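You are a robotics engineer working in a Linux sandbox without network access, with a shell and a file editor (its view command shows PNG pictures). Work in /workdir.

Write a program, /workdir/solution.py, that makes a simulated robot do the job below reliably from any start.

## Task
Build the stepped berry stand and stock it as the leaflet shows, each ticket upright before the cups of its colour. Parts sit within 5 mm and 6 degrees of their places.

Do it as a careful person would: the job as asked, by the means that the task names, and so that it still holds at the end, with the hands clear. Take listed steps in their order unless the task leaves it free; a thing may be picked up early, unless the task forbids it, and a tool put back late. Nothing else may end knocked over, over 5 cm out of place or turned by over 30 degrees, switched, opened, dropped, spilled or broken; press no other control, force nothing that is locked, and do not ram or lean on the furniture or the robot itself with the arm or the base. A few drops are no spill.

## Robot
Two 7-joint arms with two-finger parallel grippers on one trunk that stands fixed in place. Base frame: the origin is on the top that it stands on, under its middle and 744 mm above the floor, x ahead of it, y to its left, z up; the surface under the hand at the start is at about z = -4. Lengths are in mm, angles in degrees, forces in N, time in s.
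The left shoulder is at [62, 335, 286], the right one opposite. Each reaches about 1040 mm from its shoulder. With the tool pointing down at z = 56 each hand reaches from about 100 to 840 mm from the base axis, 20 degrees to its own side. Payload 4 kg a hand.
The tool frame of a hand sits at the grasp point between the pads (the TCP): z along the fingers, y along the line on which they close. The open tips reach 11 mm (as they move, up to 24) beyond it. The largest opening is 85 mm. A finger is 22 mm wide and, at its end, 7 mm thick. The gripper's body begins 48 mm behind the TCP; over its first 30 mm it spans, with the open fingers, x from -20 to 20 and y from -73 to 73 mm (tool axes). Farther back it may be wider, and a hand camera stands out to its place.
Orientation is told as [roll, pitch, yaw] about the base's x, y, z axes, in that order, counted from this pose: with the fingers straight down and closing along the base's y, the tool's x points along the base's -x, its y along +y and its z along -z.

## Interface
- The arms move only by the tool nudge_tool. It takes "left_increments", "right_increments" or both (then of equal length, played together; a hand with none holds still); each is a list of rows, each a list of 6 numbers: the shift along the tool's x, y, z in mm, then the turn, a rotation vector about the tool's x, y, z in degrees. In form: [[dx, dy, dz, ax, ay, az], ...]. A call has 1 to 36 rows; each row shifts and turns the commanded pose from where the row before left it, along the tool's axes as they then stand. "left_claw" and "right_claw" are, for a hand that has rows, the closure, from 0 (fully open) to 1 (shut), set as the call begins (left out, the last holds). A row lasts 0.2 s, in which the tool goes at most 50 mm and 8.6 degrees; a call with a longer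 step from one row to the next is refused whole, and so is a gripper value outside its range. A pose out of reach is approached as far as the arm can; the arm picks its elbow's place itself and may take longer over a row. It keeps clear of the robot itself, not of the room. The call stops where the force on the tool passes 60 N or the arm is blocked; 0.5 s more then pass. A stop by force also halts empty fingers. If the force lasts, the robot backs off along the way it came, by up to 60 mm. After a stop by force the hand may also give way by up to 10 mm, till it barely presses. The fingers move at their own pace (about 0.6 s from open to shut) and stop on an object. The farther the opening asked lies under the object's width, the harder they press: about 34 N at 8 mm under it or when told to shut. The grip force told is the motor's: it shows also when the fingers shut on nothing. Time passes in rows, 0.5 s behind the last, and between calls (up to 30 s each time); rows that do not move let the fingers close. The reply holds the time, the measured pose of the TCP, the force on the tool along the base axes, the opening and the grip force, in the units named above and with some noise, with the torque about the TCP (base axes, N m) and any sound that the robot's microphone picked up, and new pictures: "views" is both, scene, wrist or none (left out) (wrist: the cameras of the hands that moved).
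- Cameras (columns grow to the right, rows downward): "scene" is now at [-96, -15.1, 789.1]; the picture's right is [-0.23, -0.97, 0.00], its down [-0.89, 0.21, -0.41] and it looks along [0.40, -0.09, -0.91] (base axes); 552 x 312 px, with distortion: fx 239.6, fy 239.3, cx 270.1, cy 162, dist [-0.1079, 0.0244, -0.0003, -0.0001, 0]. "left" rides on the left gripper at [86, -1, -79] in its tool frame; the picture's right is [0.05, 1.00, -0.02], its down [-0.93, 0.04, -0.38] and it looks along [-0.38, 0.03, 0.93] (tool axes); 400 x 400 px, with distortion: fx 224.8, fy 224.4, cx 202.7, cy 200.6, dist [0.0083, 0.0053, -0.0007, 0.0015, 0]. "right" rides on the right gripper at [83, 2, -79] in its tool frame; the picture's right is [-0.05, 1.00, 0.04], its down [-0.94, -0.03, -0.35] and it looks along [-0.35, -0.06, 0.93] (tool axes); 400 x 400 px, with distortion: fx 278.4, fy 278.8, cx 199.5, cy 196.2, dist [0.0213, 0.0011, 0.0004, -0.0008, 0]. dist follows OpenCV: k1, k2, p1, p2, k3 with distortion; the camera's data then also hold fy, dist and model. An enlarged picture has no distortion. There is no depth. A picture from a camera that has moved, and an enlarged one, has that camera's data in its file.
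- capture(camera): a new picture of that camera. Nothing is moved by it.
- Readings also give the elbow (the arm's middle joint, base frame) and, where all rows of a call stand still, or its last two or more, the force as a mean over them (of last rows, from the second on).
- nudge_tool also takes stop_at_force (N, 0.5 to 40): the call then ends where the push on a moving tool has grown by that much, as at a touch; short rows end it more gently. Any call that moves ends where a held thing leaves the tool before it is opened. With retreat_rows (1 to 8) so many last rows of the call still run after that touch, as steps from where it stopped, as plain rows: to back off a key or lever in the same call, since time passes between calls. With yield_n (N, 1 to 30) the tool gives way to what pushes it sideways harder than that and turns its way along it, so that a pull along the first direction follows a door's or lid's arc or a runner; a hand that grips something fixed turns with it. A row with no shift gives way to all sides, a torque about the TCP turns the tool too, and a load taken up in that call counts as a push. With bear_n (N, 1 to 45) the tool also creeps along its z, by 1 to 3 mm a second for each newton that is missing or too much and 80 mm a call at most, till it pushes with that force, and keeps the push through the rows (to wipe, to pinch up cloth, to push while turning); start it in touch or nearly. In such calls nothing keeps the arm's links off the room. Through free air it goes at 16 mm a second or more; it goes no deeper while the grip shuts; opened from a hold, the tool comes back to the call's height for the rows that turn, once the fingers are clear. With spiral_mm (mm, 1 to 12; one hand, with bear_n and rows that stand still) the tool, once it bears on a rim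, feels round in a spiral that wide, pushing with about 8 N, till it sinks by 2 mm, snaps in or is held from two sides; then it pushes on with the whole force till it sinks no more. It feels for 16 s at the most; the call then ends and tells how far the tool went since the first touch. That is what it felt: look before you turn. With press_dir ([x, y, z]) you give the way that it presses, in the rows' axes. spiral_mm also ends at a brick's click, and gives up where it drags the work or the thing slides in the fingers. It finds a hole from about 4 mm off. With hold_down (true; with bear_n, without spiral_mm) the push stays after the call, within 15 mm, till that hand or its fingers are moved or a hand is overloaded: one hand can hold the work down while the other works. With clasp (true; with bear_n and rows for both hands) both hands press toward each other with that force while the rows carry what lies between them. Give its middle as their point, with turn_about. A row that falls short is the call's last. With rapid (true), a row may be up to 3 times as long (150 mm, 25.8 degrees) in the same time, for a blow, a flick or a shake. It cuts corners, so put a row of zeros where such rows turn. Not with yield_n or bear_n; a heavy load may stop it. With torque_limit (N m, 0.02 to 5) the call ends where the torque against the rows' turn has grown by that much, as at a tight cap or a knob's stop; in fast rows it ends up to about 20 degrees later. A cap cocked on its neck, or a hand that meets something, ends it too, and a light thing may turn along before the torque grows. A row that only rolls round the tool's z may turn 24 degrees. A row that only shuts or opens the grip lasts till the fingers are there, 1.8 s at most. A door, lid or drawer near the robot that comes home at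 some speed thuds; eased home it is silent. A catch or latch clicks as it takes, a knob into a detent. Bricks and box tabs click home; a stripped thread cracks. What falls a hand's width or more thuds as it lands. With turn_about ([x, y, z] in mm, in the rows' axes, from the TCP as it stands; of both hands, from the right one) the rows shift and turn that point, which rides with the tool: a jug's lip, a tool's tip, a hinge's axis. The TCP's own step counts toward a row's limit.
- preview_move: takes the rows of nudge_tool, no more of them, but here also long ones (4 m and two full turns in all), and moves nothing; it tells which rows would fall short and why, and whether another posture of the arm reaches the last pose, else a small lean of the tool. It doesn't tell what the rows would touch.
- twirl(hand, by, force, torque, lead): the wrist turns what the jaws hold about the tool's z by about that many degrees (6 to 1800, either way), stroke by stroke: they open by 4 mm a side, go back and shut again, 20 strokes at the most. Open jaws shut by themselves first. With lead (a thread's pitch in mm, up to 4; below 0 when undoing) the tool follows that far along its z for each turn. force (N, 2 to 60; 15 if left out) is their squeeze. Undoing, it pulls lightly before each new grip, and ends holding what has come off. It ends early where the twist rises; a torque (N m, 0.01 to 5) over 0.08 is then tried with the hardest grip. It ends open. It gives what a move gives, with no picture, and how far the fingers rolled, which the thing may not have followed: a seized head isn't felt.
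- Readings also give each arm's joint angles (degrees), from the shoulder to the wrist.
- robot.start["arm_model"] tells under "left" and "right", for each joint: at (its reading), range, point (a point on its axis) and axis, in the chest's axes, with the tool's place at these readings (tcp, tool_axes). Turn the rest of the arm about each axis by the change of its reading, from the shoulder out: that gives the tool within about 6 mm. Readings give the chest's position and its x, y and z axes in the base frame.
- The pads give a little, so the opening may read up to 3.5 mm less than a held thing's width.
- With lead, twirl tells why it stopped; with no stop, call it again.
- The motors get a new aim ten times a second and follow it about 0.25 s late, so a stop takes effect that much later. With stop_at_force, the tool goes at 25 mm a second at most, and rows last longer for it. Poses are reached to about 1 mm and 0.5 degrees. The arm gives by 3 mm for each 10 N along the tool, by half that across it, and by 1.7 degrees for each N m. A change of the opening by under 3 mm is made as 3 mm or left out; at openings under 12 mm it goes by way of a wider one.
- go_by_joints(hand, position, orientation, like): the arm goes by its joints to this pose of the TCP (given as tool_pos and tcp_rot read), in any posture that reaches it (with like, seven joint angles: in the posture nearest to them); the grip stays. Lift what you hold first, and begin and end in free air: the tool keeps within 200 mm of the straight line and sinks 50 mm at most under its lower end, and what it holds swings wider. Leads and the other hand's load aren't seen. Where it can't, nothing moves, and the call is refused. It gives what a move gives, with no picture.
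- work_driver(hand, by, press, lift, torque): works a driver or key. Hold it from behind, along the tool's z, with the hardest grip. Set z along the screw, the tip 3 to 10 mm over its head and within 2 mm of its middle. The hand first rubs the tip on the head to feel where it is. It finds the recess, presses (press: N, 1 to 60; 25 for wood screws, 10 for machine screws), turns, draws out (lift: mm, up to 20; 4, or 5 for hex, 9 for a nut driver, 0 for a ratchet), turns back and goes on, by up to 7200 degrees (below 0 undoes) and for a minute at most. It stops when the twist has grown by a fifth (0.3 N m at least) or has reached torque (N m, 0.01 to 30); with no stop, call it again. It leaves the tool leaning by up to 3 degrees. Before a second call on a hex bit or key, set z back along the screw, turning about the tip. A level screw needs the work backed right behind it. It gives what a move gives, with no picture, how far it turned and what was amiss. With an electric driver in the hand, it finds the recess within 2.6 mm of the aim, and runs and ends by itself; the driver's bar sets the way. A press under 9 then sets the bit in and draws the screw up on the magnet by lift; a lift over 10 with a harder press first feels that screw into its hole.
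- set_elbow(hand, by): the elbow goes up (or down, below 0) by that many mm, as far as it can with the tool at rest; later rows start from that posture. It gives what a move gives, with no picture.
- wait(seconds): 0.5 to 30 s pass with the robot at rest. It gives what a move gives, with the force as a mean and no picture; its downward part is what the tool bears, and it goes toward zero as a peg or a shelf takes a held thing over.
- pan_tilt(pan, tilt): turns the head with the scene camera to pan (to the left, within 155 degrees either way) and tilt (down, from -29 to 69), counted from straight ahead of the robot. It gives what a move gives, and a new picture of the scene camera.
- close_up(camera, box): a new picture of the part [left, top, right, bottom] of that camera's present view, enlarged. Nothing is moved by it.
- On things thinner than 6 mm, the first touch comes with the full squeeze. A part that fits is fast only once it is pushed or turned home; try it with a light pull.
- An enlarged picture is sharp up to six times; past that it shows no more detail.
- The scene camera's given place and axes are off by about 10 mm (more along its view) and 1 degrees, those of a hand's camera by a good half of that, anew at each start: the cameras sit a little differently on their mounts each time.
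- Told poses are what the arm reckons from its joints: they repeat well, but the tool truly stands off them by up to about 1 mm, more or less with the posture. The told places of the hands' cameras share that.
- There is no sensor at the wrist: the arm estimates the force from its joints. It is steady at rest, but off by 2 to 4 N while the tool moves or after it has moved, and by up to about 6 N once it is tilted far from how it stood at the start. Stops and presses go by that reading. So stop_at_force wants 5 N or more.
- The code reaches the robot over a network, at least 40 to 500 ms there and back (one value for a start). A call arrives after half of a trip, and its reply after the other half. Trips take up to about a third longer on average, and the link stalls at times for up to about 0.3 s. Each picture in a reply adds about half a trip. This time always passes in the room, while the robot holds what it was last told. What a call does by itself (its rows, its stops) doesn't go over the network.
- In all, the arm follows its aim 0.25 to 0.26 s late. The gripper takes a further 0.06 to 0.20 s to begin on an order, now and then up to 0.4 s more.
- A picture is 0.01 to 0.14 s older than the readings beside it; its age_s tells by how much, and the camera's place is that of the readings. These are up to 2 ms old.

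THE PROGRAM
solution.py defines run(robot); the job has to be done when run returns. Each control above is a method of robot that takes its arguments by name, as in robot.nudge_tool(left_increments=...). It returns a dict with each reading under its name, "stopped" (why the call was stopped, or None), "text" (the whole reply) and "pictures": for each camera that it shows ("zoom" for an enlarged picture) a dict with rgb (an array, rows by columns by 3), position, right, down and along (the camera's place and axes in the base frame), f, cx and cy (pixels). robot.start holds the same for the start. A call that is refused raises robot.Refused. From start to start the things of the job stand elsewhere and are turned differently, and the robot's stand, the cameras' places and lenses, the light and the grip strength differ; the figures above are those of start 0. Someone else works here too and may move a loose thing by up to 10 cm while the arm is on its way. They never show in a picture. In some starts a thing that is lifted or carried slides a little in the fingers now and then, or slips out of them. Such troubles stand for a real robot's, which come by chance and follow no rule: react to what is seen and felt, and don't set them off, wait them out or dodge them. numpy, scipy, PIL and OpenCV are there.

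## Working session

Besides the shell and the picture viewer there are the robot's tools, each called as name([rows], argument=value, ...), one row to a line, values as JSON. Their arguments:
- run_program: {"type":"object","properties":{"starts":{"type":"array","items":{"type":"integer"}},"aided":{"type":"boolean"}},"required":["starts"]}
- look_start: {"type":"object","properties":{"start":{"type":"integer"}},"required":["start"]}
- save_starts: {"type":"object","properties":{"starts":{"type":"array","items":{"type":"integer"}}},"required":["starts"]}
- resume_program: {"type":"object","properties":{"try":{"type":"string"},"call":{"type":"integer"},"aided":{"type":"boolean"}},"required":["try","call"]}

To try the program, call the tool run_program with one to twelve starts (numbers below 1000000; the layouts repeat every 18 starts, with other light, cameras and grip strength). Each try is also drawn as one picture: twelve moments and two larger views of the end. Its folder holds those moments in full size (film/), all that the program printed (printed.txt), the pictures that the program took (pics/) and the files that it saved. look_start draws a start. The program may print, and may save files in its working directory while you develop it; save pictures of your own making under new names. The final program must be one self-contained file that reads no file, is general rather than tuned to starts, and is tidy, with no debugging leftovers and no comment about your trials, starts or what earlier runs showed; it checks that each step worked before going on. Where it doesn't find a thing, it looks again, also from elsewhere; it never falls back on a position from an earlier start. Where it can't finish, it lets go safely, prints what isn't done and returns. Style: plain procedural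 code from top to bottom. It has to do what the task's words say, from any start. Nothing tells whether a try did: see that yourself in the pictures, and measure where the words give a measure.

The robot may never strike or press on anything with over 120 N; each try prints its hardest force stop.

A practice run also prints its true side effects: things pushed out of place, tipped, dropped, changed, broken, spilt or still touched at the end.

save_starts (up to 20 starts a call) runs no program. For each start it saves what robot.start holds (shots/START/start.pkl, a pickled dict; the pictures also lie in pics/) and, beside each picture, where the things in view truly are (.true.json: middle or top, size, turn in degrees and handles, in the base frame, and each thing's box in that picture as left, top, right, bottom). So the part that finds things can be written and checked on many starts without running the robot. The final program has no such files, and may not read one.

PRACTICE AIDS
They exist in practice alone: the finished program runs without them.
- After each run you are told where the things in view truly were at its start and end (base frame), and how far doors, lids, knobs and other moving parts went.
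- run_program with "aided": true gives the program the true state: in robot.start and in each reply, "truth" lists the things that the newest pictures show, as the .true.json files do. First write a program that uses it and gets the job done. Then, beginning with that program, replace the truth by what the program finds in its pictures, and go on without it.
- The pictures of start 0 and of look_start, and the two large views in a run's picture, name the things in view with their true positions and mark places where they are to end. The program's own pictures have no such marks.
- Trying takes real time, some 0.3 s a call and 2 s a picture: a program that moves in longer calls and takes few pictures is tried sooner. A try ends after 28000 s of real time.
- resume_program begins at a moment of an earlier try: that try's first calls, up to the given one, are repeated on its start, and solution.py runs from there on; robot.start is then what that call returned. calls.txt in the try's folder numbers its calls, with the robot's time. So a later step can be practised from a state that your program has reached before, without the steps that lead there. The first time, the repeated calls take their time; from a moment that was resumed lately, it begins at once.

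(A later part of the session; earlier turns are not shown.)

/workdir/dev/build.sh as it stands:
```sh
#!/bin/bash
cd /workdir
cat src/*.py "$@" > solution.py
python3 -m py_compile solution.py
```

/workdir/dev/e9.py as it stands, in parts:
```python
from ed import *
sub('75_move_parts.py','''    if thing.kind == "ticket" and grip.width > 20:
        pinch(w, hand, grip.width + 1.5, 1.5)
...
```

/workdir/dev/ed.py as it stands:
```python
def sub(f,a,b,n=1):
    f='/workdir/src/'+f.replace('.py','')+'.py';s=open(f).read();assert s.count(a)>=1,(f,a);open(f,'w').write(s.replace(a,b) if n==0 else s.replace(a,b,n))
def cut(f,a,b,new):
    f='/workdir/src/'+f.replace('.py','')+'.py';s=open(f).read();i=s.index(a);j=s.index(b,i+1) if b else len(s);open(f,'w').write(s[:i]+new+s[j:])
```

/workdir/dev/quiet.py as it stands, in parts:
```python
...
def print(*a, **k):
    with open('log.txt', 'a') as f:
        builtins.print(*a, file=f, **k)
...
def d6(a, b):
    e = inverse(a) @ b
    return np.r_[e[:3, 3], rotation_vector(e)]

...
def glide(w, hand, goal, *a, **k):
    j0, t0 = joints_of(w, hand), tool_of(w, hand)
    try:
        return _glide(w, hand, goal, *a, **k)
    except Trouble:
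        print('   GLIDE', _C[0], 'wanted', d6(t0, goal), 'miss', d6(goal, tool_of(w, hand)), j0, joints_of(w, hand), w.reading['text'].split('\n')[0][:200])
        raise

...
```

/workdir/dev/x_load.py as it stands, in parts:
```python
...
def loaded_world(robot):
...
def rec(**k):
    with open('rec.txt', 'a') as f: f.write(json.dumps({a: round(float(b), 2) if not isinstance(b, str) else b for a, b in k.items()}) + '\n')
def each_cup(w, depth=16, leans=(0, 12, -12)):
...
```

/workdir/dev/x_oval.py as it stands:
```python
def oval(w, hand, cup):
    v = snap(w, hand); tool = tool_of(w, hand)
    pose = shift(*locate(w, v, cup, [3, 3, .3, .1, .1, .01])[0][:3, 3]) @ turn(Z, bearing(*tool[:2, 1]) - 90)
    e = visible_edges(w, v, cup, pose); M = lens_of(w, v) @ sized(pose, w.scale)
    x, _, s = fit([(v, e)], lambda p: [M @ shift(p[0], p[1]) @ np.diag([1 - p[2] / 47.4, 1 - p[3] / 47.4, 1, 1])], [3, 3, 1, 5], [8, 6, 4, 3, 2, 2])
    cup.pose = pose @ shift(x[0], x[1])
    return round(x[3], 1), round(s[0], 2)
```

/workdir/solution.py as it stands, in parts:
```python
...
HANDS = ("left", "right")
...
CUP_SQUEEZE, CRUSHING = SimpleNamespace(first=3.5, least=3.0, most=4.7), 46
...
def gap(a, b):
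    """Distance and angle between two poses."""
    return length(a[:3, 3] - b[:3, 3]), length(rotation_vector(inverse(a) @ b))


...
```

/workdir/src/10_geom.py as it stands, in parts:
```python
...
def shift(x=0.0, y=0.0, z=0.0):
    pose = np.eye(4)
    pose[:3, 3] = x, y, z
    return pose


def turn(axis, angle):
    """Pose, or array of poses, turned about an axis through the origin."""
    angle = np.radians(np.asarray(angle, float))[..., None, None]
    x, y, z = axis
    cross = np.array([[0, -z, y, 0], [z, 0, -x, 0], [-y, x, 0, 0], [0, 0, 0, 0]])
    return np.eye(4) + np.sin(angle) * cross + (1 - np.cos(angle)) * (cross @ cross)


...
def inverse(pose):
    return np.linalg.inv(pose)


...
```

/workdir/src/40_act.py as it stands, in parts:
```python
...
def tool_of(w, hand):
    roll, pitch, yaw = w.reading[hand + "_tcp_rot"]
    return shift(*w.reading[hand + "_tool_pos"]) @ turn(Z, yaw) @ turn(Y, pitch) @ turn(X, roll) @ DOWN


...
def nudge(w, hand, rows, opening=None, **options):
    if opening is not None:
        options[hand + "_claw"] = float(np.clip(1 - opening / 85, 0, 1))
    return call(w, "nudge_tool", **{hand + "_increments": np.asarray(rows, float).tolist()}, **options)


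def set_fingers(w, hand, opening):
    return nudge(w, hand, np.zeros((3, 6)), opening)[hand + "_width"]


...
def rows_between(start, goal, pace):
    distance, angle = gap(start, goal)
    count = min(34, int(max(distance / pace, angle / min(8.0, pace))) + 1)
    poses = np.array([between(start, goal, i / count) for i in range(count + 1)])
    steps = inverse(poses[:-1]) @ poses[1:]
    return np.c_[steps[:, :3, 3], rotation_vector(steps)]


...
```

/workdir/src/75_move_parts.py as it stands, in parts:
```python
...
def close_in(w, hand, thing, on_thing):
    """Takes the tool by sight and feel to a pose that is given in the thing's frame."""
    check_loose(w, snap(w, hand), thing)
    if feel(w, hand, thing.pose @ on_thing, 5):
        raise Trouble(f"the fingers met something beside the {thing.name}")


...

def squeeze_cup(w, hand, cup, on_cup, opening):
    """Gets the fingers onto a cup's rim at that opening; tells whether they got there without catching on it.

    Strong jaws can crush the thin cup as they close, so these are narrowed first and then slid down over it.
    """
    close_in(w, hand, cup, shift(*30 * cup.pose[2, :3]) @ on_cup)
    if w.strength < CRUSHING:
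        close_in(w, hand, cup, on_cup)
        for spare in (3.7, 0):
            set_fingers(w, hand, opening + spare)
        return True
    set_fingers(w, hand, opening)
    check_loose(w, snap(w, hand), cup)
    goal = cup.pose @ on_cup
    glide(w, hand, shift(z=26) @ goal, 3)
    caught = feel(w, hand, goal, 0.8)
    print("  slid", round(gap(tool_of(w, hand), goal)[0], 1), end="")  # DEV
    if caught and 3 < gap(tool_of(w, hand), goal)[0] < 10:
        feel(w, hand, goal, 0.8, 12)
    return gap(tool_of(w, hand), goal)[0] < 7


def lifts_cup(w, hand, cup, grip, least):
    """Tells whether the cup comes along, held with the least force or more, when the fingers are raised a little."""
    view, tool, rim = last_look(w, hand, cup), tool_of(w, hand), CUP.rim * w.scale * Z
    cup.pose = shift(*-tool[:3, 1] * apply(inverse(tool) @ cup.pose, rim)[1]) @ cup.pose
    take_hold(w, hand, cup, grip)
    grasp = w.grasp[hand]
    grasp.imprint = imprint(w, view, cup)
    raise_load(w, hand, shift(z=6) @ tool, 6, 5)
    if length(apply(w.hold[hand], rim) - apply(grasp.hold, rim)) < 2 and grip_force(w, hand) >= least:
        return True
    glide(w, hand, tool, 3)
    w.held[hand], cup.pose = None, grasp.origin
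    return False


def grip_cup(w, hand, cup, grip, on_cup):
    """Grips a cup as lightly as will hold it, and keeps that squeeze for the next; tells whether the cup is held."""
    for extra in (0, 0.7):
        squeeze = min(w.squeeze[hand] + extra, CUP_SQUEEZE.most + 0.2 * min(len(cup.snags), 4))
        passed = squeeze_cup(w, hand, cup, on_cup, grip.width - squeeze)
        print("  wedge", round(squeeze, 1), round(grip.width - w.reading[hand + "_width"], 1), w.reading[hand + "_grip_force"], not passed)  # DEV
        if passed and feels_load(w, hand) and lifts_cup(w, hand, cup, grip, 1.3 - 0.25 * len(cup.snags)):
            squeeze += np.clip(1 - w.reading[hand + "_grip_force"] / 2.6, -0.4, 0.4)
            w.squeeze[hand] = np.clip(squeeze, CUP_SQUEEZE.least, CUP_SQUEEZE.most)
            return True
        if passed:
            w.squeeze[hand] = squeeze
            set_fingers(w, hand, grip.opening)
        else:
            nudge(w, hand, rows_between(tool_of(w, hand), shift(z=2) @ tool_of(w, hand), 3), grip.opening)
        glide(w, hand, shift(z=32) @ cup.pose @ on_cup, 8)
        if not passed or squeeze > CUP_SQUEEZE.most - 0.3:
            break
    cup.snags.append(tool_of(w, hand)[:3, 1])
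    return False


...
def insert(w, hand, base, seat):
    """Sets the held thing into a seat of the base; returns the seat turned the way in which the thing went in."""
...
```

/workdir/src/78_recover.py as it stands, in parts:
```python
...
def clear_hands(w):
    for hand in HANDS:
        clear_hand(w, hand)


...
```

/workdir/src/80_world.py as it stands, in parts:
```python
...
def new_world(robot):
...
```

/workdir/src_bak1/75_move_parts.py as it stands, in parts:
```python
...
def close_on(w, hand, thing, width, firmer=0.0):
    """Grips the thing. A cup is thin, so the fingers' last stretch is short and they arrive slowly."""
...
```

```bash
cd /workdir && cat > /tmp/r2.py <<'E'
import json,glob,numpy as np,collections
def line(r): return '%d.%d o=%s '%(r[0],r[1],r[2] if r[2] is None else round(r[2],1))+' '.join('%.0f:%.0f/%.1f/%.1f%s'%(t[1],t[2],t[3],t[4],'!'*t[5]) for t in r[3][:7])
for f in sorted(glob.glob('runs/053*/rec.txt')):
    R=[json.loads(l) for l in open(f)]
    print(f,'first',sorted(collections.Counter(r[3][0][3] for r in R).items()),'min of first3',sorted(collections.Counter(min(t[3] for t in r[3][:3]) for r in R).items()))
    n=0
    for r in R:
        if (min(t[3] for t in r[3][:3])<3.6 or max(t[3] for t in r[3])>5.2 or max(t[4] for t in r[3])>10.5) and not (r[2] or 0)>2.5 and n<7: print('   ',line(r)); n+=1
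E
python3 /tmp/r2.py
```

```text
runs/053_start104/rec.txt first [(3.8, 49), (4.3, 42), (4.6, 29)] min of first3 [(3.2, 2), (3.5, 27), (3.8, 56), (4.3, 28), (4.6, 7)]
    0.0 o=None 24:5/4.3/2.2 23:6/3.8/3.1 20:5/3.5/4.7 19:6/3.5/5.8 17:6/3.2/5.1 16:7/3.2/6.3 13:6/3.2/5.8
    0.2 o=1.7 25:2/3.8/0.8 23:4/3.5/2.8 20:4/3.5/4.0 19:5/3.5/4.4 15:-2/3.8/2.1! 14:1/3.8/2.7 12:2/3.8/2.3
    1.0 o=None 24:4/4.3/1.2 23:6/3.8/2.3 22:7/3.5/4.8 20:6/3.5/5.4 18:7/3.5/5.4 16:8/3.2/5.3 15:7/3.2/6.0
    1.2 o=0.4 24:3/3.8/0.5 23:4/3.5/1.6 21:5/3.5/4.2 18:2/3.5/3.8 17:4/3.5/4.5 15:5/3.5/5.1 13:5/3.5/4.5
    1.3 o=None 24:3/3.8/1.2 23:6/3.5/2.4 20:5/3.2/3.1 19:6/3.5/4.5 18:6/3.2/4.3 16:7/3.2/5.5 14:7/2.7/5.5
    1.5 o=1.0 24:2/3.8/1.2 22:4/3.5/2.5 20:2/3.5/3.3 18:3/3.5/2.7 16:4/3.5/3.2 12:0/3.8/2.8 12:3/3.8/2.9
    1.6 o=None 24:2/3.8/0.7 23:4/3.5/1.5 18:1/3.8/2.2 18:3/3.8/2.8 17:4/3.8/3.3 15:4/3.8/2.7 14:5/3.8/4.0
runs/053_start74/rec.txt first [(3.8, 5), (4.1, 64), (4.7, 16)] min of first3 [(2.5, 1), (2.8, 1), (3.5, 45), (3.8, 38)]
    0.1 o=None 25:3/4.1/2.0 24:5/3.8/3.6 23:8/3.5/4.8 20:7/3.5/8.3 18:8/2.8/8.3 16:8/2.5/9.1 15:9/2.5/10.6
    0.2 o=0.2 25:4/4.1/2.2 24:6/3.8/2.7 23:8/3.5/4.2 20:8/3.5/8.4 18:8/2.8/7.5 17:8/2.5/8.5 15:9/2.5/9.6
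    0.4 o=None 25:3/4.1/2.7 24:6/3.8/3.1 23:9/3.5/5.4 20:8/3.5/8.5 18:8/2.8/8.4 17:8/2.5/9.0 15:9/2.5/9.9
    0.5 o=0.2 25:2/4.1/1.5 24:4/3.8/3.2 23:7/3.5/4.7 21:6/3.5/8.5 19:5/2.8/8.4 17:6/2.5/8.5 15:7/2.5/10.2
    0.7 o=None 25:4/4.1/2.2 24:5/3.8/3.0 23:8/3.5/4.7 20:6/3.5/8.6 19:6/2.8/8.5 17:7/2.5/9.0 15:8/2.5/9.5
    0.8 o=0.2 25:4/4.1/2.4 24:6/3.8/3.2 23:9/3.5/4.9 21:9/3.5/9.7 18:8/2.8/8.7 17:9/2.5/8.7 15:10/2.5/9.3
    0.11 o=0.3 25:4/4.1/2.1 24:6/3.8/3.6 23:10/3.5/6.3 20:6/2.8/7.8 18:7/2.8/8.6 16:7/2.5/9.0 15:8/2.5/9.4
runs/053_start78/rec.txt first [(3.4, 1), (3.8, 8), (4.2, 30), (4.6, 11)] min of first3 [(-2.6, 1), (3.0, 2), (3.4, 9), (3.8, 32), (4.2, 6)]
    2.0 o=None 25:2/3.8/0.5 23:2/3.4/3.3 22:2/3.4/5.2 20:3/3.4/5.4 19:4/3.0/5.2 17:5/3.0/6.0 15:5/3.0/6.7
    5.2 o=0.4 24:2/4.2/2.0 24:5/3.8/2.5 23:6/3.4/4.4 20:4/3.4/5.6 18:5/3.4/6.0 17:6/3.0/7.1 15:6/3.0/6.9
    6.0 o=None 25:3/3.4/2.4 22:2/4.6/6.8 22:6/4.6/7.5 21:8/4.6/7.7 19:8/4.6/8.5 18:9/4.2/8.9 16:10/4.2/10.2
    6.2 o=-0.2 25:2/4.2/1.8 24:4/3.8/3.1 23:6/3.4/6.5 20:4/3.4/5.2 18:5/3.0/6.0 16:6/3.0/7.1 14:4/3.0/6.5
    6.5 o=0.1 26:4/4.6/2.1 24:6/3.8/3.5 23:7/3.4/4.1 20:6/3.4/5.7 19:7/3.4/6.7 17:7/3.0/6.4 15:8/3.0/8.3
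    6.8 o=0.0 26:2/4.6/1.4 24:4/3.8/3.4 24:5/3.4/5.0 21:4/3.4/6.0 19:5/3.4/6.6 17:5/3.0/7.0 15:6/3.0/8.4
    6.11 o=0.0 25:2/4.2/2.5 24:4/3.8/3.2 22:4/3.4/6.2 20:4/3.4/6.6 18:4/3.0/6.1 16:5/3.0/7.2 14:3/3.0/6.4
runs/053_start82/rec.txt first [(3.9, 35), (4.3, 39), (4.6, 27)] min of first3 [(3.5, 3), (3.9, 44), (4.3, 44), (4.6, 10)]
    2.2 o=1.5 25:3/3.9/1.9 24:5/3.5/2.3 21:3/3.5/1.8 19:4/3.5/3.2 14:-0/4.3/1.0 14:2/4.3/2.0 12:1/4.3/1.9
    3.3 o=None 25:2/3.9/0.7 24:3/3.9/1.3 21:3/3.5/2.1 19:5/3.5/2.7 17:-1/4.3/0.7 14:-2/4.3/0.8 12:3/4.3/2.0
    8.2 o=2.1 24:-2/3.9/0.9 23:0/3.5/2.8 21:0/3.5/3.8 16:-4/4.3/0.5 16:-1/4.3/1.3 14:-2/4.3/1.7 12:-3/4.3/1.7
```

```bash
cd /workdir && cat > dev/x3.py <<'E'
def run(robot):
    w = loaded_world(robot); W = 47.4 * w.scale; P = builtins.print; n = b = 0
    for i, hand, cup, rel in each_cup(w):
        try:
            o0 = oval(w, hand, cup)[0]; base = shift(*cup.pose[:3, 3])
            for k in range(19):
                off = 0 if k < 13 else 1.2 * (k % 2)
                goal = base @ turn(Z, (0, 14, -14)[k % 3]) @ rel @ shift(y=off)
                nudge(w, hand, rows_between(tool_of(w, hand), shift(z=33) @ goal, 8), W - (4.6 if k else 2.8))
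                f0 = w.reading[hand + '_wrist_force'][2]; T = [[33, round(tool_of(w, hand)[2, 3] - goal[2, 3], 1), 0, round(W - w.reading[hand + '_width'], 1), w.reading[hand + '_grip_force'], False, d6(goal, tool_of(w, hand))[1]]]
                for z in (26, 23, 21, 19, 16):
                    step = inverse(tool_of(w, hand))[:3, :3] @ [0, 0, z - T[-1][0]]
                    r = nudge(w, hand, [np.r_[step / 3, 0, 0, 0]] * 3)
                    T.append([z, round(tool_of(w, hand)[2, 3] - goal[2, 3], 1), round(r[hand + '_wrist_force'][2] - f0, 1), round(W - r[hand + '_width'], 1), r[hand + '_grip_force'], bool(r['stopped']), d6(goal, tool_of(w, hand))[1]])
                    if abs(T[-1][2]) > 11: break
                set_fingers(w, hand, W + 12); glide(w, hand, shift(z=33) @ goal, 10)
                pose = cup.pose
                o = oval(w, hand, cup)[0] - o0 if k and T[-1][4] < 0.9 or k == 12 else None
                with open('rec.txt', 'a') as f: f.write(json.dumps([i, k, o, T]) + '\n')
                n += 1
                if o is not None and o > 2.5: b += 1; break
        except Trouble as e:
            print('T', e)
    clear_hands(w)
    P(n, b)
E
dev/build.sh dev/quiet.py dev/x_load.py dev/x_oval.py dev/x3.py
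```

```text
(no output)
```

run_program(starts=[78,104], aided=true)

```text
start 78: the program ran to its end; ended at 819 s after 602 calls; force stops 0; side effects: bs cranberry1 broken; bs cranberry2 broken; bs blueberry0 broken; bs blueberry1 broken; bs blueberry2 broken; bs gooseberry0 broken; picture: runs/054_start78/film.png
truly, at the start (base frame, mm): grooved plinth middle [263.0, 53.0, 14.0], turned -94.0 degrees; stepped side middle [441.0, 205.0, 59.0], turned 88.0 degrees; stepped side middle [490.0, 204.0, 59.0], turned 88.0 degrees; cup tread middle [171.0, 457.0, 3.0], turned 90.0 degrees; cup tread middle [294.0, 359.0, 3.0], turned -89.0 degrees; cup tread middle [391.0, 361.0, 3.0], turned -99.0 degrees; cranberry cup middle [194.0, -277.0, 29.0], turned -80.0 degrees; cranberry cup middle [338.0, -446.0, 29.0], turned 23.0 degrees; cranberry cup middle [559.0, -266.0, 29.0], turned 162.0 degrees; cranberry ticket middle [406.0, -256.0, 20.0], turned -93.0 degrees; blueberry cup middle [226.0, -165.0, 29.0], turned -106.0 degrees; blueberry cup middle [-10.0, -194.0, 29.0], turned 32.0 degrees; blueberry cup middle [430.0, -64.0, 29.0], turned -80.0 degrees; blueberry ticket middle [410.0, -184.0, 21.0], turned -93.0 degrees; gooseberry cup middle [342.0, -383.0, 29.0], turned 162.0 degrees; gooseberry cup middle [101.0, -166.0, 29.0], turned 80.0 degrees
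truly, at the end (base frame, mm): grooved plinth middle [263.0, 53.0, 14.0], turned -94.0 degrees; stepped side middle [441.0, 205.0, 59.0], turned 88.0 degrees; stepped side middle [490.0, 204.0, 59.0], turned 88.0 degrees; cup tread middle [171.0, 457.0, 3.0], turned 90.0 degrees; cup tread middle [294.0, 359.0, 3.0], turned -89.0 degrees; cup tread middle [391.0, 361.0, 3.0], turned -99.0 degrees; cranberry cup middle [192.0, -277.0, 29.0], turned -86.0 degrees; cranberry cup middle [338.0, -446.0, 29.0], turned 23.0 degrees; cranberry cup middle [558.0, -264.0, 29.0], turned 162.0 degrees; cranberry ticket middle [406.0, -256.0, 20.0], turned -93.0 degrees; blueberry cup middle [226.0, -165.0, 29.0], turned -109.0 degrees; blueberry cup middle [-10.0, -195.0, 29.0], turned 34.0 degrees; blueberry cup middle [431.0, -66.0, 29.0], turned -76.0 degrees; blueberry ticket middle [410.0, -184.0, 21.0], turned -93.0 degrees; gooseberry cup middle [343.0, -384.0, 29.0], turned 163.0 degrees; gooseberry cup middle [101.0, -166.0, 29.0], turned 75.0 degrees
64 8

start 104: the program ran to its end; ended at 1776 s after 1420 calls; force stops 0; side effects: none; picture: runs/054_start104/film.png
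truly, at the start (base frame, mm): grooved plinth middle [227.0, 125.0, 17.0], turned -5.0 degrees; stepped side middle [559.0, 425.0, 62.0], turned 76.0 degrees; stepped side middle [607.0, 413.0, 62.0], turned 76.0 degrees; cup tread middle [141.0, 432.0, 6.0], turned 2.0 degrees; cup tread middle [340.0, 444.0, 6.0], turned -98.0 degrees; cup tread middle [435.0, 375.0, 6.0], turned -105.0 degrees; cranberry cup middle [506.0, -23.0, 32.0], turned -2.0 degrees; cranberry cup middle [319.0, -313.0, 32.0], turned 157.0 degrees; cranberry cup middle [175.0, -92.0, 32.0], turned 164.0 degrees; cranberry ticket middle [427.0, -235.0, 23.0], turned -96.0 degrees; blueberry cup middle [410.0, 116.0, 32.0], turned 100.0 degrees; blueberry cup middle [184.0, -386.0, 32.0], turned -71.0 degrees; blueberry cup middle [416.0, -51.0, 32.0], turned 146.0 degrees; blueberry ticket middle [435.0, -163.0, 23.0], turned 84.0 degrees; gooseberry cup middle [261.0, -132.0, 32.0], turned 6.0 degrees; gooseberry cup middle [399.0, -423.0, 32.0], turned -131.0 degrees
truly, at the end (base frame, mm): grooved plinth middle [227.0, 125.0, 17.0], turned -5.0 degrees; stepped side middle [559.0, 425.0, 62.0], turned 76.0 degrees; stepped side middle [607.0, 413.0, 62.0], turned 76.0 degrees; cup tread middle [141.0, 432.0, 6.0], turned 2.0 degrees; cup tread middle [340.0, 444.0, 6.0], turned -98.0 degrees; cup tread middle [435.0, 375.0, 6.0], turned -105.0 degrees; cranberry cup middle [509.0, -22.0, 32.0], turned 5.0 degrees; cranberry cup middle [309.0, -316.0, 32.0], turned 151.0 degrees; cranberry cup middle [172.0, -100.0, 32.0], turned 159.0 degrees; cranberry ticket middle [427.0, -235.0, 23.0], turned -96.0 degrees; blueberry cup middle [410.0, 115.0, 32.0], turned 102.0 degrees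; blueberry cup middle [173.0, -392.0, 32.0], turned -75.0 degrees; blueberry cup middle [419.0, -48.0, 32.0], turned 143.0 degrees; blueberry ticket middle [435.0, -163.0, 23.0], turned 84.0 degrees; gooseberry cup middle [255.0, -139.0, 32.0], turned 11.0 degrees; gooseberry cup middle [402.0, -424.0, 32.0], turned -127.0 degrees
166 0
```

```bash
cd /workdir && cat > /tmp/r3.py <<'E'
import json,glob,sys,numpy as np,collections
def line(r): return '%d.%d o=%s '%(r[0],r[1],r[2] if r[2] is None else round(r[2],1))+' '.join('%.0f:%.0f/%.1f/%.1f%s'%(t[1],t[2],t[3],t[4],'!'*t[5]) for t in r[3][:7])
for f in sorted(glob.glob('runs/%s*/rec.txt'%sys.argv[1])):
    R=[json.loads(l) for l in open(f)]
    for name,S in (('centred',[r for r in R if 0<r[1]<13]),('off',[r for r in R if r[1]>12])):
        print(f,name,len(S),'free',sorted(collections.Counter(r[3][0][3] for r in S).items()),'min',sorted(collections.Counter(min(t[3] for t in r[3][:4]) for r in S).items()))
    for r in R:
        F=[t[4] for t in r[3]]
        if max(F)-F[-1]>1.5 or (r[2] or 0)>2.5: print('   ',line(r))
E
python3 /tmp/r3.py 054
```

```text
runs/054_start104/rec.txt centred 108 free [(3.8, 20), (4.3, 34), (4.6, 49), (5.1, 5)] min [(3.2, 1), (3.5, 17), (3.8, 53), (4.3, 34), (4.6, 3)]
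runs/054_start104/rec.txt off 49 free [(3.8, 13), (4.3, 18), (4.6, 16), (5.1, 2)] min [(3.5, 5), (3.8, 27), (4.3, 12), (4.6, 5)]
runs/054_start78/rec.txt centred 49 free [(4.2, 19), (4.6, 13), (5.1, 17)] min [(-5.4, 1), (3.4, 15), (3.8, 22), (4.2, 9), (4.6, 2)]
runs/054_start78/rec.txt off 6 free [(4.2, 3), (4.6, 1), (5.1, 2)] min [(3.8, 4), (4.2, 1), (4.6, 1)]
    0.1 o=4.0 32:0/4.2/0.0 26:0/4.2/0.0 25:4/3.8/2.5 20:-0/-5.4/0.0 19:0/5.1/0.2 16:1/5.1/0.7
    1.5 o=5.4 34:0/4.2/0.0 26:2/4.2/0.0 24:4/3.8/0.7 22:4/3.4/2.6 20:4/3.4/2.7 17:2/3.8/0.8
    2.3 o=5.2 32:0/4.2/0.1 26:1/4.2/0.2 25:4/3.8/0.9 24:6/3.4/2.8 18:2/4.2/0.0 16:2/4.2/0.1
    4.7 o=3.6 32:0/4.2/0.0 26:1/4.2/0.3 24:3/3.8/1.7 23:5/3.4/2.7 21:4/3.4/3.7 13:0/-5.4/0.7
    5.1 o=None 33:0/4.2/0.0 26:0/4.2/0.4 25:3/3.8/1.4 24:4/3.4/3.2 19:-2/2.2/9.4 19:4/3.4/7.1
    5.8 o=5.8 33:0/4.2/0.1 26:1/4.2/0.2 24:4/3.8/1.3 22:4/3.8/2.2 20:5/3.4/2.9 15:-1/5.8/0.0
    6.7 o=5.2 32:0/4.2/0.1 26:-0/4.2/0.1 25:2/3.8/1.4 24:4/3.4/2.2 19:-1/4.2/0.0 15:-1/4.2/0.1
    7.3 o=5.2 33:0/4.2/0.1 26:0/4.2/0.4 25:3/3.8/1.0 23:5/3.4/2.7 18:0/3.8/0.0 16:-0/3.8/0.0
    8.3 o=6.7 33:0/4.2/0.0 26:1/4.2/0.7 24:4/3.8/1.5 23:6/3.4/3.2 21:4/3.4/3.4 15:4/4.2/0.1
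```

```bash
cd /workdir && python3 - <<'E'
import json,glob
for f in sorted(glob.glob('runs/054*/rec.txt')):
    R=[json.loads(l) for l in open(f)]
    for i in sorted({r[0] for r in R})[:6]: print(f[9:17],i,' '.join(str(r[3][0][3]) for r in R if r[0]==i))
E
tail -n 12 runs/048_start79/solution.py; for s in 1 79 82 104; do grep -h wedge runs/052_start$s/log.txt | awk '$6<0.8{printf("%.1f ",$4-$5)}' | cut -c1-150; echo; done
```

```text
start104 0 2.4 4.3 4.6 5.1 4.3 4.6 4.3 4.6 4.3 4.6 3.8 4.6 3.8 4.3 3.8 4.6 4.3 4.3 3.8
start104 1 2.7 4.3 4.6 4.3 4.6 5.1 4.3 4.6 3.8 4.6 5.1 4.3 4.6 4.3 4.6 4.3 4.6 4.3 4.6
start104 2 3.2 4.6 3.8 4.6 4.3 4.6 3.8 4.6 3.8 4.6 4.3 4.6 3.8 4.6 3.8 4.3 3.8 4.6 3.8
start104 3 2.7 4.6 3.8 5.1 4.3 3.8 4.6 4.3 3.8 4.6 4.3 4.6 4.3 4.3 4.6 4.3 3.8 4.6 4.3
start104 4 2.7 4.3 4.6 4.3 4.6 4.3 4.6 4.3 4.6 4.3 4.6 4.3 5.1 4.3 4.6 4.3 4.6 4.3 3.8
start104 5 3.2 4.6 4.3 3.8 4.6 4.3 4.6 4.6 3.8 4.6 4.3 4.6 4.3 3.8 4.6 4.3 5.1 4.3 3.8
start78/ 0 2.7 4.2
start78/ 1 2.2 5.1 4.2 5.1 5.1 4.2
start78/ 2 3.0 4.6 5.1 4.2
start78/ 3 3.0 4.6 4.6 5.1 5.1 4.2 4.6 5.1 4.2 4.6 5.1 4.2 4.6 5.1 4.2 4.6 4.2 5.1 4.2
start78/ 4 2.7 4.2 4.6 5.1 4.2 4.2 5.1 4.2
start78/ 5 2.7 4.2 4.2 4.6 4.6 5.1 5.1 4.2 4.2
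                for k in range(16):
                    under, side = 4.2, (-1 if i % 4 == 1 else 1)
                    set_fingers(w, hand, W - under + 6 * side); pre = W - set_fingers(w, hand, W - under)
                    at = shift(*cup.pose[:3, 3]) @ rel
                    glide(w, hand, shift(z=27) @ at, 5)
                    s = feel(w, hand, at, 5, 20); r = w.reading
                    rec(cup=i, way='wedge%+d' % side, under=pre, got=W - r[hand + '_width'], force=r[hand + '_grip_force'], stop=s * (tool_of(w, hand)[2, 3] - at[2, 3]))
                    set_fingers(w, hand, W + 12); glide(w, hand, shift(z=30) @ at, 8)
                    o = oval(w, hand, cup)[0]; rec(cup=i, way='oval', oval=o - o0)
                    if o - o0 > 2.5 or length(cup.pose[:3, 3] - home) > 15: break
        except Trouble as e:
            print('T', e)
0.6 0.6 0.6 0.6 0.6 0.6 0.6 0.6 0.2 0.6 0.6 0.2 0.2 0.6 0.6 0.2 0.6 0.6 0.6 0.2 0.6 0.6 0.6 0.2 0.5 0.6 0.6 0.2 

0.6 -0.1 -0.1 -0.1 0.5 

0.0 0.1 0.5 -0.3 0.1 0.0 0.0 0.0 

0.3 0.2 
```

```bash
cd /workdir && python3 - <<'E'
import json,glob
for f in sorted(glob.glob('runs/04[5-8]*/rec.txt')):
    R=[json.loads(l) for l in open(f)]
    for i in sorted({r['cup'] for r in R})[:5]:
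        S=[r for r in R if r['cup']==i and r['way']!='oval']; O=[r.get('oval') for r in R if r['cup']==i and 'oval' in r]
        if S: print(f[5:16],i,S[0]['way'],O[-1:],' '.join('%.1f>%.1f'%(r.get('under',0),r.get('got',0)) for r in S[-9:]))
E
grep -n -B3 -A6 "(50, 37" runs/048_start79/solution.py | cut -c1-170
```

```text
048_start75 0.0 close [1.4] 3.8>3.4 3.8>3.4 3.8>3.4 3.8>3.4 3.8>3.4 3.8>3.4 3.8>3.4 3.8>3.4 3.8>3.4
048_start75 1.0 wedge-1 [0.6] 4.5>2.7 4.1>2.7 3.8>2.4 3.8>2.4 4.1>3.1 4.1>2.7 3.8>2.4 4.1>2.4 3.8>2.4
048_start75 2.0 close [0.4] 3.2>2.4 3.8>2.7 3.8>2.7 3.8>3.1 3.8>2.7 3.8>2.7 3.8>2.7 3.8>2.7 3.8>2.7
048_start75 4.0 close [1.6] 3.2>2.7 3.2>2.7 3.2>1.7 3.8>2.4 3.8>2.4 3.8>2.4 3.8>2.4 3.8>2.7 3.8>2.7
048_start75 5.0 wedge-1 [0.2] 4.1>2.7 4.1>2.7 4.1>2.7 3.8>2.7 3.8>2.7 3.8>2.7 3.8>2.7 4.1>2.7 3.8>2.7
048_start79 0.0 close [4.5] 2.8>2.3 2.8>2.3 3.2>3.1 3.2>3.1 3.2>2.9 3.2>2.9 3.2>2.9 3.2>2.9 3.2>2.3
048_start79 1.0 wedge-1 [1.4] 4.0>3.7 3.7>4.5 4.5>4.0 4.0>4.0 4.0>4.0 4.0>3.7 3.7>3.7 3.7>3.7 4.5>4.5
048_start79 2.0 close [4.9] 2.4>2.3 2.4>2.3 2.4>2.3 2.4>2.1 2.4>2.1 2.4>2.1 2.4>2.1 2.4>2.1 2.4>2.9
048_start79 3.0 wedge+1 [1.3] 3.7>3.7 3.7>3.7 3.7>3.7 3.7>3.7 4.5>4.5 4.5>4.0 4.0>4.0 4.0>3.7 4.0>3.7
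048_start79 4.0 close [5.2] 2.0>1.5 2.0>1.5 2.0>2.1
2196-    return round(x[3], 1), round(s[0], 2)
2197-def run(robot):
2198-    w = loaded_world(robot); W = 47.4 * w.scale; P = builtins.print
2199:    for a in (50, 37, 50, 37, 50, 37, 50, 37, 60, 20):
2200-        set_fingers(w, 'right', a)
2201-        P(a, set_fingers(w, 'right', 43.5), call(w, 'wait', seconds=1)['right_width'], end=' | ')
2202-    for i, hand, cup, rel in each_cup(w):
2203-        try:
2204-            home = cup.pose[:3, 3].copy()
2205-            o0 = oval(w, hand, cup)[0]
```

```bash
cd /workdir && python3 - <<'E'
import json,glob,numpy as np
for f in sorted(glob.glob('runs/054*/rec.txt')):
    R=[r for r in map(json.loads,open(f)) if r[1] and len(r[3])==6 and r[3][4][4]>1]
    m={i:np.mean([r[3][4][4] for r in R if r[0]==i]) for i in {r[0] for r in R}}
    print({v:(round(np.mean([r[3][4][4]-m[r[0]] for r in R if r[3][0][3]==v]),2),round(np.mean([r[3][4][3] for r in R if r[3][0][3]==v]),2)) for v in sorted({r[3][0][3] for r in R})})
E
cat > dev/x3.py <<'E'
def run(robot):
    w = new_world(robot); P = builtins.print; h = 'right'
    def trial(name, f):
        P(name, *['%.1f' % (f(k) - 43.5) for k in range(9)], end=' | ')
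    def mv(k, o=None): return nudge(w, h, [[0, 0, (-1) ** k * 5, 0, 0, (-1) ** k * 5]] * 2, o)[h + '_width']
    S = lambda o: set_fingers(w, h, o)
    trial('60', lambda k: (S(60), S(43.5))[-1])
    trial('85', lambda k: (S(85), S(43.5))[-1])
    trial('var', lambda k: (S(48 + 1.3 * k), S(43.5))[-1])
    trial('onlymove', lambda k: mv(k))
    trial('move', lambda k: (S(60), mv(k), S(43.5))[-1])
    trial('moving', lambda k: (S(60), mv(k, 43.5))[-1])
    trial('shut', lambda k: (S(0), S(43.5))[-1])
    trial('ask', lambda k: (S(60), S(43.5 + .1 * k) - .1 * k)[-1])
E
dev/build.sh dev/quiet.py dev/x3.py
```

```text
{3.8: (np.float64(-0.45), np.float64(3.6)), 4.3: (np.float64(-0.06), np.float64(3.68)), 4.6: (np.float64(0.26), np.float64(4.0)), 5.1: (np.float64(-0.16), np.float64(4.13))}
{4.2: (np.float64(-0.29), np.float64(3.43)), 4.6: (np.float64(0.23), np.float64(3.74)), 5.1: (np.float64(0.08), np.float64(4.01))}
```

run_program(starts=[78], aided=true)

```text
start 78: the program ran to its end; ended at 204 s after 144 calls; force stops 0; side effects: none; picture: runs/055_start78/film.png
truly, at the start (base frame, mm): grooved plinth middle [263.0, 53.0, 14.0], turned -94.0 degrees; stepped side middle [441.0, 205.0, 59.0], turned 88.0 degrees; stepped side middle [490.0, 204.0, 59.0], turned 88.0 degrees; cup tread middle [171.0, 457.0, 3.0], turned 90.0 degrees; cup tread middle [294.0, 359.0, 3.0], turned -89.0 degrees; cup tread middle [391.0, 361.0, 3.0], turned -99.0 degrees; cranberry cup middle [194.0, -277.0, 29.0], turned -80.0 degrees; cranberry cup middle [338.0, -446.0, 29.0], turned 23.0 degrees; cranberry cup middle [559.0, -266.0, 29.0], turned 162.0 degrees; cranberry ticket middle [406.0, -256.0, 20.0], turned -93.0 degrees; blueberry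 cup middle [226.0, -165.0, 29.0], turned -106.0 degrees; blueberry cup middle [-10.0, -194.0, 29.0], turned 32.0 degrees; blueberry cup middle [430.0, -64.0, 29.0], turned -80.0 degrees; blueberry ticket middle [410.0, -184.0, 21.0], turned -93.0 degrees; gooseberry cup middle [342.0, -383.0, 29.0], turned 162.0 degrees; gooseberry cup middle [101.0, -166.0, 29.0], turned 80.0 degrees
truly, at the end (base frame, mm): grooved plinth middle [263.0, 53.0, 14.0], turned -94.0 degrees; stepped side middle [441.0, 205.0, 59.0], turned 88.0 degrees; stepped side middle [490.0, 204.0, 59.0], turned 88.0 degrees; cup tread middle [171.0, 457.0, 3.0], turned 90.0 degrees; cup tread middle [294.0, 359.0, 3.0], turned -89.0 degrees; cup tread middle [391.0, 361.0, 3.0], turned -99.0 degrees; cranberry cup middle [194.0, -277.0, 29.0], turned -80.0 degrees; cranberry cup middle [338.0, -446.0, 29.0], turned 23.0 degrees; cranberry cup middle [559.0, -266.0, 29.0], turned 162.0 degrees; cranberry ticket middle [406.0, -256.0, 20.0], turned -93.0 degrees; blueberry cup middle [226.0, -165.0, 29.0], turned -106.0 degrees; blueberry cup middle [-10.0, -194.0, 29.0], turned 32.0 degrees; blueberry cup middle [430.0, -64.0, 29.0], turned -80.0 degrees; blueberry ticket middle [410.0, -184.0, 21.0], turned -93.0 degrees; gooseberry cup middle [342.0, -383.0, 29.0], turned 162.0 degrees; gooseberry cup middle [101.0, -166.0, 29.0], turned 80.0 degrees
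60 -0.3 -0.3 -0.3 -0.3 -0.3 -0.3 -0.3 -0.3 -0.3 | 85 0.1 0.1 -0.3 0.9 0.1 0.1 0.4 0.4 0.1 | var 0.1 0.1 0.1 0.1 0.1 0.1 0.1 0.1 0.1 | onlymove 0.1 0.1 0.1 0.1 0.1 0.1 0.1 0.1 0.1 | move 0.1 0.1 0.1 0.1 0.1 0.1 0.1 0.1 0.1 | moving 0.1 0.1 -0.3 -0.3 -0.3 -0.3 -0.3 -0.3 -0.3 | shut -0.3 -0.3 0.4 0.1 0.4 0.1 0.1 0.1 0.1 | ask 0.1 0.0 -0.1 -0.2 -0.3 0.4 0.3 0.2 0.1 |
```

```bash
cd /workdir && cat > /tmp/e.py <<'E'
import sys; sys.path.insert(0, 'dev')
from ed import *
cut('75_move_parts.py', 'def squeeze_cup(', 'def lifts_cup(', '''def close_on(w, hand, cup, on_cup, opening):
    """Closes the fingers on a cup's rim, the last bit from rest."""
    for height in (30, 0):
        close_in(w, hand, cup, shift(*height * cup.pose[2, :3]) @ on_cup)
    for spare in (3.7, 0):
        set_fingers(w, hand, opening + spare)


def slide_on(w, hand, cup, on_cup, opening):
    """Narrows the fingers first and then pushes them down over a cup's lid, step by step, until they are there or catch.

    Fingers that are held up short of the opening asked bite hard, so they are set anew until their play is on the narrow side.
    """
    for spare in np.arange(0.45, -0.8, -0.03):
        set_fingers(w, hand, 0)
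        if set_fingers(w, hand, opening + spare) < opening + 0.05:
            break
    play = w.reading[hand + "_width"] - opening - spare  # DEV
    for height in (34, 26):
        close_in(w, hand, cup, shift(*height * cup.pose[2, :3]) @ on_cup)
    tool, unloaded = tool_of(w, hand), w.reading[hand + "_wrist_force"][2]
    trace = []  # DEV
    for step in (3, 2, 2, 2, 1.5, 1.5, 2, 2, 3, 3, 4):
        push = nudge(w, hand, rows_between(tool, shift(z=-step) @ tool, 1.1))[hand + "_wrist_force"][2] - unloaded
        trace.append("%.0f/%.1f/%.1f" % (push, w.reading[hand + "_width"] - opening - spare, w.reading[hand + "_grip_force"]))  # DEV
        if push > 11:
            break
    print("  trace", round(spare, 2), round(play, 2), *trace)  # DEV


''')
cut('75_move_parts.py', '        passed = squeeze_cup(', '        print("  wedge"', '''        (close_on if w.strength < CRUSHING else slide_on)(w, hand, cup, on_cup, grip.width - squeeze)
        passed = gap(tool_of(w, hand), cup.pose @ on_cup)[0] < 7
        print("  slid", round(gap(tool_of(w, hand), cup.pose @ on_cup)[0], 1), end="")  # DEV
''')
cut('75_move_parts.py', '        if passed:\n', '        if not passed or', '''        if passed:
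            w.squeeze[hand] = squeeze
        else:
            nudge(w, hand, rows_between(tool_of(w, hand), shift(z=4) @ tool_of(w, hand), 2))
        set_fingers(w, hand, grip.opening)
        glide(w, hand, cup.pose @ on_cup @ shift(z=-60), 10)
''')
E
python3 /tmp/e.py; dev/build.sh dev/quiet.py dev/x_load.py dev/x_oval.py dev/x_shuffle.py;  python3 dev/lint.py | grep undef; grep -n "def grip_cup" -A26 src/75_move_parts.py | grep -v DEV; sed -i 's/^def run(robot):\n    w = any_world/&/' dev/x_shuffle.py; cat >> solution.py <<'E'
_any = any_world
def any_world(robot):
    w = _any(robot)
    if w.strength < 46:
        w.strength = 47; CUP_SQUEEZE.least = 4.5; w.squeeze = dict.fromkeys(HANDS, 4.5)
    return w
E
```

```text
85:def grip_cup(w, hand, cup, grip, on_cup):
86-    """Grips a cup as lightly as will hold it, and keeps that squeeze for the next; tells whether the cup is held."""
87-    for extra in (0, 0.7):
88-        squeeze = min(w.squeeze[hand] + extra, CUP_SQUEEZE.most + 0.2 * min(len(cup.snags), 4))
89-        (close_on if w.strength < CRUSHING else slide_on)(w, hand, cup, on_cup, grip.width - squeeze)
90-        passed = gap(tool_of(w, hand), cup.pose @ on_cup)[0] < 7
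93-        if passed and feels_load(w, hand) and lifts_cup(w, hand, cup, grip, 1.3 - 0.25 * len(cup.snags)):
94-            squeeze += np.clip(1 - w.reading[hand + "_grip_force"] / 2.6, -0.4, 0.4)
95-            w.squeeze[hand] = np.clip(squeeze, CUP_SQUEEZE.least, CUP_SQUEEZE.most)
96-            return True
97-        if passed:
98-            w.squeeze[hand] = squeeze
99-        else:
100-            nudge(w, hand, rows_between(tool_of(w, hand), shift(z=4) @ tool_of(w, hand), 2))
101-        set_fingers(w, hand, grip.opening)
102-        glide(w, hand, cup.pose @ on_cup @ shift(z=-60), 10)
103-        if not passed or squeeze > CUP_SQUEEZE.most - 0.3:
104-            break
105-    cup.snags.append(tool_of(w, hand)[:3, 1])
106-    return False
107-
108-
109-def pinch(w, hand, opening):
110-    """Closes the fingers bit by bit until they press lightly; they take no short steps, so each starts from wider apart."""
111-    for opening in opening - 0.12 * np.arange(30):
```

run_program(starts=[78,82,104,1], aided=true)

```text
start 78: the program ran to its end; ended at 3191 s after 2002 calls; force stops 0; side effects: none; picture: runs/056_start78/film.png
truly, at the start (base frame, mm): grooved plinth middle [263.0, 53.0, 14.0], turned -94.0 degrees; stepped side middle [441.0, 205.0, 59.0], turned 88.0 degrees; stepped side middle [490.0, 204.0, 59.0], turned 88.0 degrees; cup tread middle [171.0, 457.0, 3.0], turned 90.0 degrees; cup tread middle [294.0, 359.0, 3.0], turned -89.0 degrees; cup tread middle [391.0, 361.0, 3.0], turned -99.0 degrees; cranberry cup middle [194.0, -277.0, 29.0], turned -80.0 degrees; cranberry cup middle [338.0, -446.0, 29.0], turned 23.0 degrees; cranberry cup middle [559.0, -266.0, 29.0], turned 162.0 degrees; cranberry ticket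 middle [406.0, -256.0, 20.0], turned -93.0 degrees; blueberry cup middle [226.0, -165.0, 29.0], turned -106.0 degrees; blueberry cup middle [-10.0, -194.0, 29.0], turned 32.0 degrees; blueberry cup middle [430.0, -64.0, 29.0], turned -80.0 degrees; blueberry ticket middle [410.0, -184.0, 21.0], turned -93.0 degrees; gooseberry cup middle [342.0, -383.0, 29.0], turned 162.0 degrees; gooseberry cup middle [101.0, -166.0, 29.0], turned 80.0 degrees
truly, at the end (base frame, mm): grooved plinth middle [263.0, 53.0, 14.0], turned -94.0 degrees; stepped side middle [441.0, 205.0, 59.0], turned 88.0 degrees; stepped side middle [490.0, 204.0, 59.0], turned 88.0 degrees; cup tread middle [171.0, 457.0, 3.0], turned 90.0 degrees; cup tread middle [294.0, 359.0, 3.0], turned -89.0 degrees; cup tread middle [391.0, 361.0, 3.0], turned -99.0 degrees; cranberry cup middle [195.0, -281.0, 29.0], turned -82.0 degrees; cranberry cup middle [341.0, -447.0, 29.0], turned 23.0 degrees; cranberry cup middle [564.0, -266.0, 29.0], turned 159.0 degrees; cranberry ticket middle [406.0, -256.0, 20.0], turned -93.0 degrees; blueberry cup middle [234.0, -170.0, 29.0], turned -105.0 degrees; blueberry cup middle [-14.0, -195.0, 29.0], turned 33.0 degrees; blueberry cup middle [434.0, -65.0, 29.0], turned -74.0 degrees; blueberry ticket middle [410.0, -184.0, 21.0], turned -93.0 degrees; gooseberry cup middle [341.0, -384.0, 29.0], turned 166.0 degrees; gooseberry cup middle [100.0, -168.0, 29.0], turned 86.0 degrees
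27 9

start 82: the program ran to its end; ended at 3234 s after 1977 calls; force stops 0; side effects: bs gooseberry2 broken; picture: runs/056_start82/film.png
truly, at the start (base frame, mm): grooved plinth middle [374.0, -105.0, 16.0], turned -78.0 degrees; stepped side middle [456.0, 248.0, 64.0], turned 101.0 degrees; stepped side middle [507.0, 258.0, 64.0], turned 101.0 degrees; cup tread middle [115.0, 92.0, 5.0], turned 121.0 degrees; cup tread middle [234.0, 224.0, 5.0], turned -82.0 degrees; cup tread middle [367.0, 239.0, 5.0], turned -68.0 degrees; cranberry cup middle [451.0, -568.0, 33.0], turned -15.0 degrees; cranberry cup middle [518.0, -462.0, 33.0], turned 169.0 degrees; cranberry cup middle [606.0, -226.0, 33.0], turned 162.0 degrees; cranberry ticket middle [589.0, -383.0, 23.0], turned -79.0 degrees; blueberry cup middle [195.0, -328.0, 33.0], turned 38.0 degrees; blueberry cup middle [171.0, -253.0, 33.0], turned 73.0 degrees; blueberry cup middle [350.0, -455.0, 33.0], turned -50.0 degrees; blueberry ticket middle [574.0, -308.0, 23.0], turned 101.0 degrees; gooseberry cup middle [370.0, -334.0, 33.0], turned 168.0 degrees; gooseberry cup middle [481.0, -286.0, 33.0], turned 135.0 degrees
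truly, at the end (base frame, mm): grooved plinth middle [374.0, -105.0, 16.0], turned -78.0 degrees; stepped side middle [456.0, 248.0, 64.0], turned 101.0 degrees; stepped side middle [507.0, 258.0, 64.0], turned 101.0 degrees; cup tread middle [115.0, 92.0, 5.0], turned 121.0 degrees; cup tread middle [234.0, 224.0, 5.0], turned -82.0 degrees; cup tread middle [367.0, 239.0, 5.0], turned -68.0 degrees; cranberry cup middle [453.0, -570.0, 32.0], turned -12.0 degrees; cranberry cup middle [521.0, -462.0, 33.0], turned 161.0 degrees; cranberry cup middle [598.0, -183.0, 33.0], turned 167.0 degrees; cranberry ticket middle [589.0, -383.0, 23.0], turned -79.0 degrees; blueberry cup middle [199.0, -334.0, 33.0], turned 42.0 degrees; blueberry cup middle [174.0, -257.0, 33.0], turned 69.0 degrees; blueberry cup middle [351.0, -456.0, 33.0], turned -50.0 degrees; blueberry ticket middle [574.0, -308.0, 23.0], turned 101.0 degrees; gooseberry cup middle [372.0, -335.0, 33.0], turned 170.0 degrees; gooseberry cup middle [482.0, -286.0, 33.0], turned 139.0 degrees
26 7

start 104: the program ran to its end; ended at 2212 s after 1536 calls; force stops 0; side effects: none; picture: runs/056_start104/film.png
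truly, at the start (base frame, mm): grooved plinth middle [227.0, 125.0, 17.0], turned -5.0 degrees; stepped side middle [559.0, 425.0, 62.0], turned 76.0 degrees; stepped side middle [607.0, 413.0, 62.0], turned 76.0 degrees; cup tread middle [141.0, 432.0, 6.0], turned 2.0 degrees; cup tread middle [340.0, 444.0, 6.0], turned -98.0 degrees; cup tread middle [435.0, 375.0, 6.0], turned -105.0 degrees; cranberry cup middle [506.0, -23.0, 32.0], turned -2.0 degrees; cranberry cup middle [319.0, -313.0, 32.0], turned 157.0 degrees; cranberry cup middle [175.0, -92.0, 32.0], turned 164.0 degrees; cranberry ticket middle [427.0, -235.0, 23.0], turned -96.0 degrees; blueberry cup middle [410.0, 116.0, 32.0], turned 100.0 degrees; blueberry cup middle [184.0, -386.0, 32.0], turned -71.0 degrees; blueberry cup middle [416.0, -51.0, 32.0], turned 146.0 degrees; blueberry ticket middle [435.0, -163.0, 23.0], turned 84.0 degrees; gooseberry cup middle [261.0, -132.0, 32.0], turned 6.0 degrees; gooseberry cup middle [399.0, -423.0, 32.0], turned -131.0 degrees
truly, at the end (base frame, mm): grooved plinth middle [227.0, 125.0, 17.0], turned -5.0 degrees; stepped side middle [559.0, 425.0, 62.0], turned 76.0 degrees; stepped side middle [607.0, 413.0, 62.0], turned 76.0 degrees; cup tread middle [141.0, 432.0, 6.0], turned 2.0 degrees; cup tread middle [340.0, 444.0, 6.0], turned -98.0 degrees; cup tread middle [435.0, 375.0, 6.0], turned -105.0 degrees; cranberry cup middle [510.0, -21.0, 32.0], turned 1.0 degrees; cranberry cup middle [322.0, -317.0, 32.0], turned 163.0 degrees; cranberry cup middle [177.0, -94.0, 32.0], turned 166.0 degrees; cranberry ticket middle [427.0, -235.0, 23.0], turned -96.0 degrees; blueberry cup middle [412.0, 116.0, 32.0], turned 97.0 degrees;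 blueberry cup middle [186.0, -392.0, 32.0], turned -72.0 degrees; blueberry cup middle [418.0, -51.0, 32.0], turned 147.0 degrees; blueberry ticket middle [435.0, -163.0, 23.0], turned 84.0 degrees; gooseberry cup middle [262.0, -134.0, 32.0], turned 7.0 degrees; gooseberry cup middle [398.0, -424.0, 32.0], turned -128.0 degrees
27 0

start 1: the program ran to its end; ended at 3486 s after 2351 calls; force stops 0; side effects: none; picture: runs/056_start1/film.png
truly, at the start (base frame, mm): grooved plinth middle [323.0, -140.0, 7.0], turned 13.0 degrees; stepped side middle [459.0, 112.0, 51.0], turned 94.0 degrees; stepped side middle [506.0, 116.0, 51.0], turned 94.0 degrees; cup tread middle [131.0, 145.0, -3.0], turned -84.0 degrees; cup tread middle [270.0, 125.0, -3.0], turned -66.0 degrees; cup tread middle [366.0, 202.0, -3.0], turned -78.0 degrees; cranberry cup middle [541.0, -188.0, 22.0], turned 81.0 degrees; cranberry cup middle [433.0, -444.0, 22.0], turned 171.0 degrees; cranberry cup middle [228.0, -596.0, 22.0], turned -173.0 degrees; cranberry ticket middle [536.0, -380.0, 14.0], turned -85.0 degrees; blueberry cup middle [272.0, -333.0, 22.0], turned 169.0 degrees; blueberry cup middle [320.0, -533.0, 22.0], turned -99.0 degrees; blueberry cup middle [625.0, -427.0, 22.0], turned 10.0 degrees; blueberry ticket middle [530.0, -310.0, 14.0], turned 95.0 degrees; gooseberry cup middle [442.0, -379.0, 22.0], turned -29.0 degrees; gooseberry cup middle [282.0, -401.0, 22.0], turned 88.0 degrees
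truly, at the end (base frame, mm): grooved plinth middle [323.0, -140.0, 7.0], turned 13.0 degrees; stepped side middle [459.0, 112.0, 51.0], turned 94.0 degrees; stepped side middle [506.0, 116.0, 51.0], turned 94.0 degrees; cup tread middle [131.0, 145.0, -3.0], turned -84.0 degrees; cup tread middle [270.0, 125.0, -3.0], turned -66.0 degrees; cup tread middle [366.0, 202.0, -3.0], turned -78.0 degrees; cranberry cup middle [545.0, -190.0, 22.0], turned 82.0 degrees; cranberry cup middle [434.0, -446.0, 22.0], turned 170.0 degrees; cranberry cup middle [228.0, -597.0, 22.0], turned -167.0 degrees; cranberry ticket middle [536.0, -380.0, 14.0], turned -85.0 degrees; blueberry cup middle [273.0, -346.0, 22.0], turned 178.0 degrees; blueberry cup middle [320.0, -534.0, 22.0], turned -88.0 degrees; blueberry cup middle [636.0, -427.0, 22.0], turned 6.0 degrees; blueberry ticket middle [530.0, -310.0, 14.0], turned 95.0 degrees; gooseberry cup middle [448.0, -379.0, 22.0], turned -23.0 degrees; gooseberry cup middle [281.0, -405.0, 22.0], turned 94.0 degrees
27 15
```

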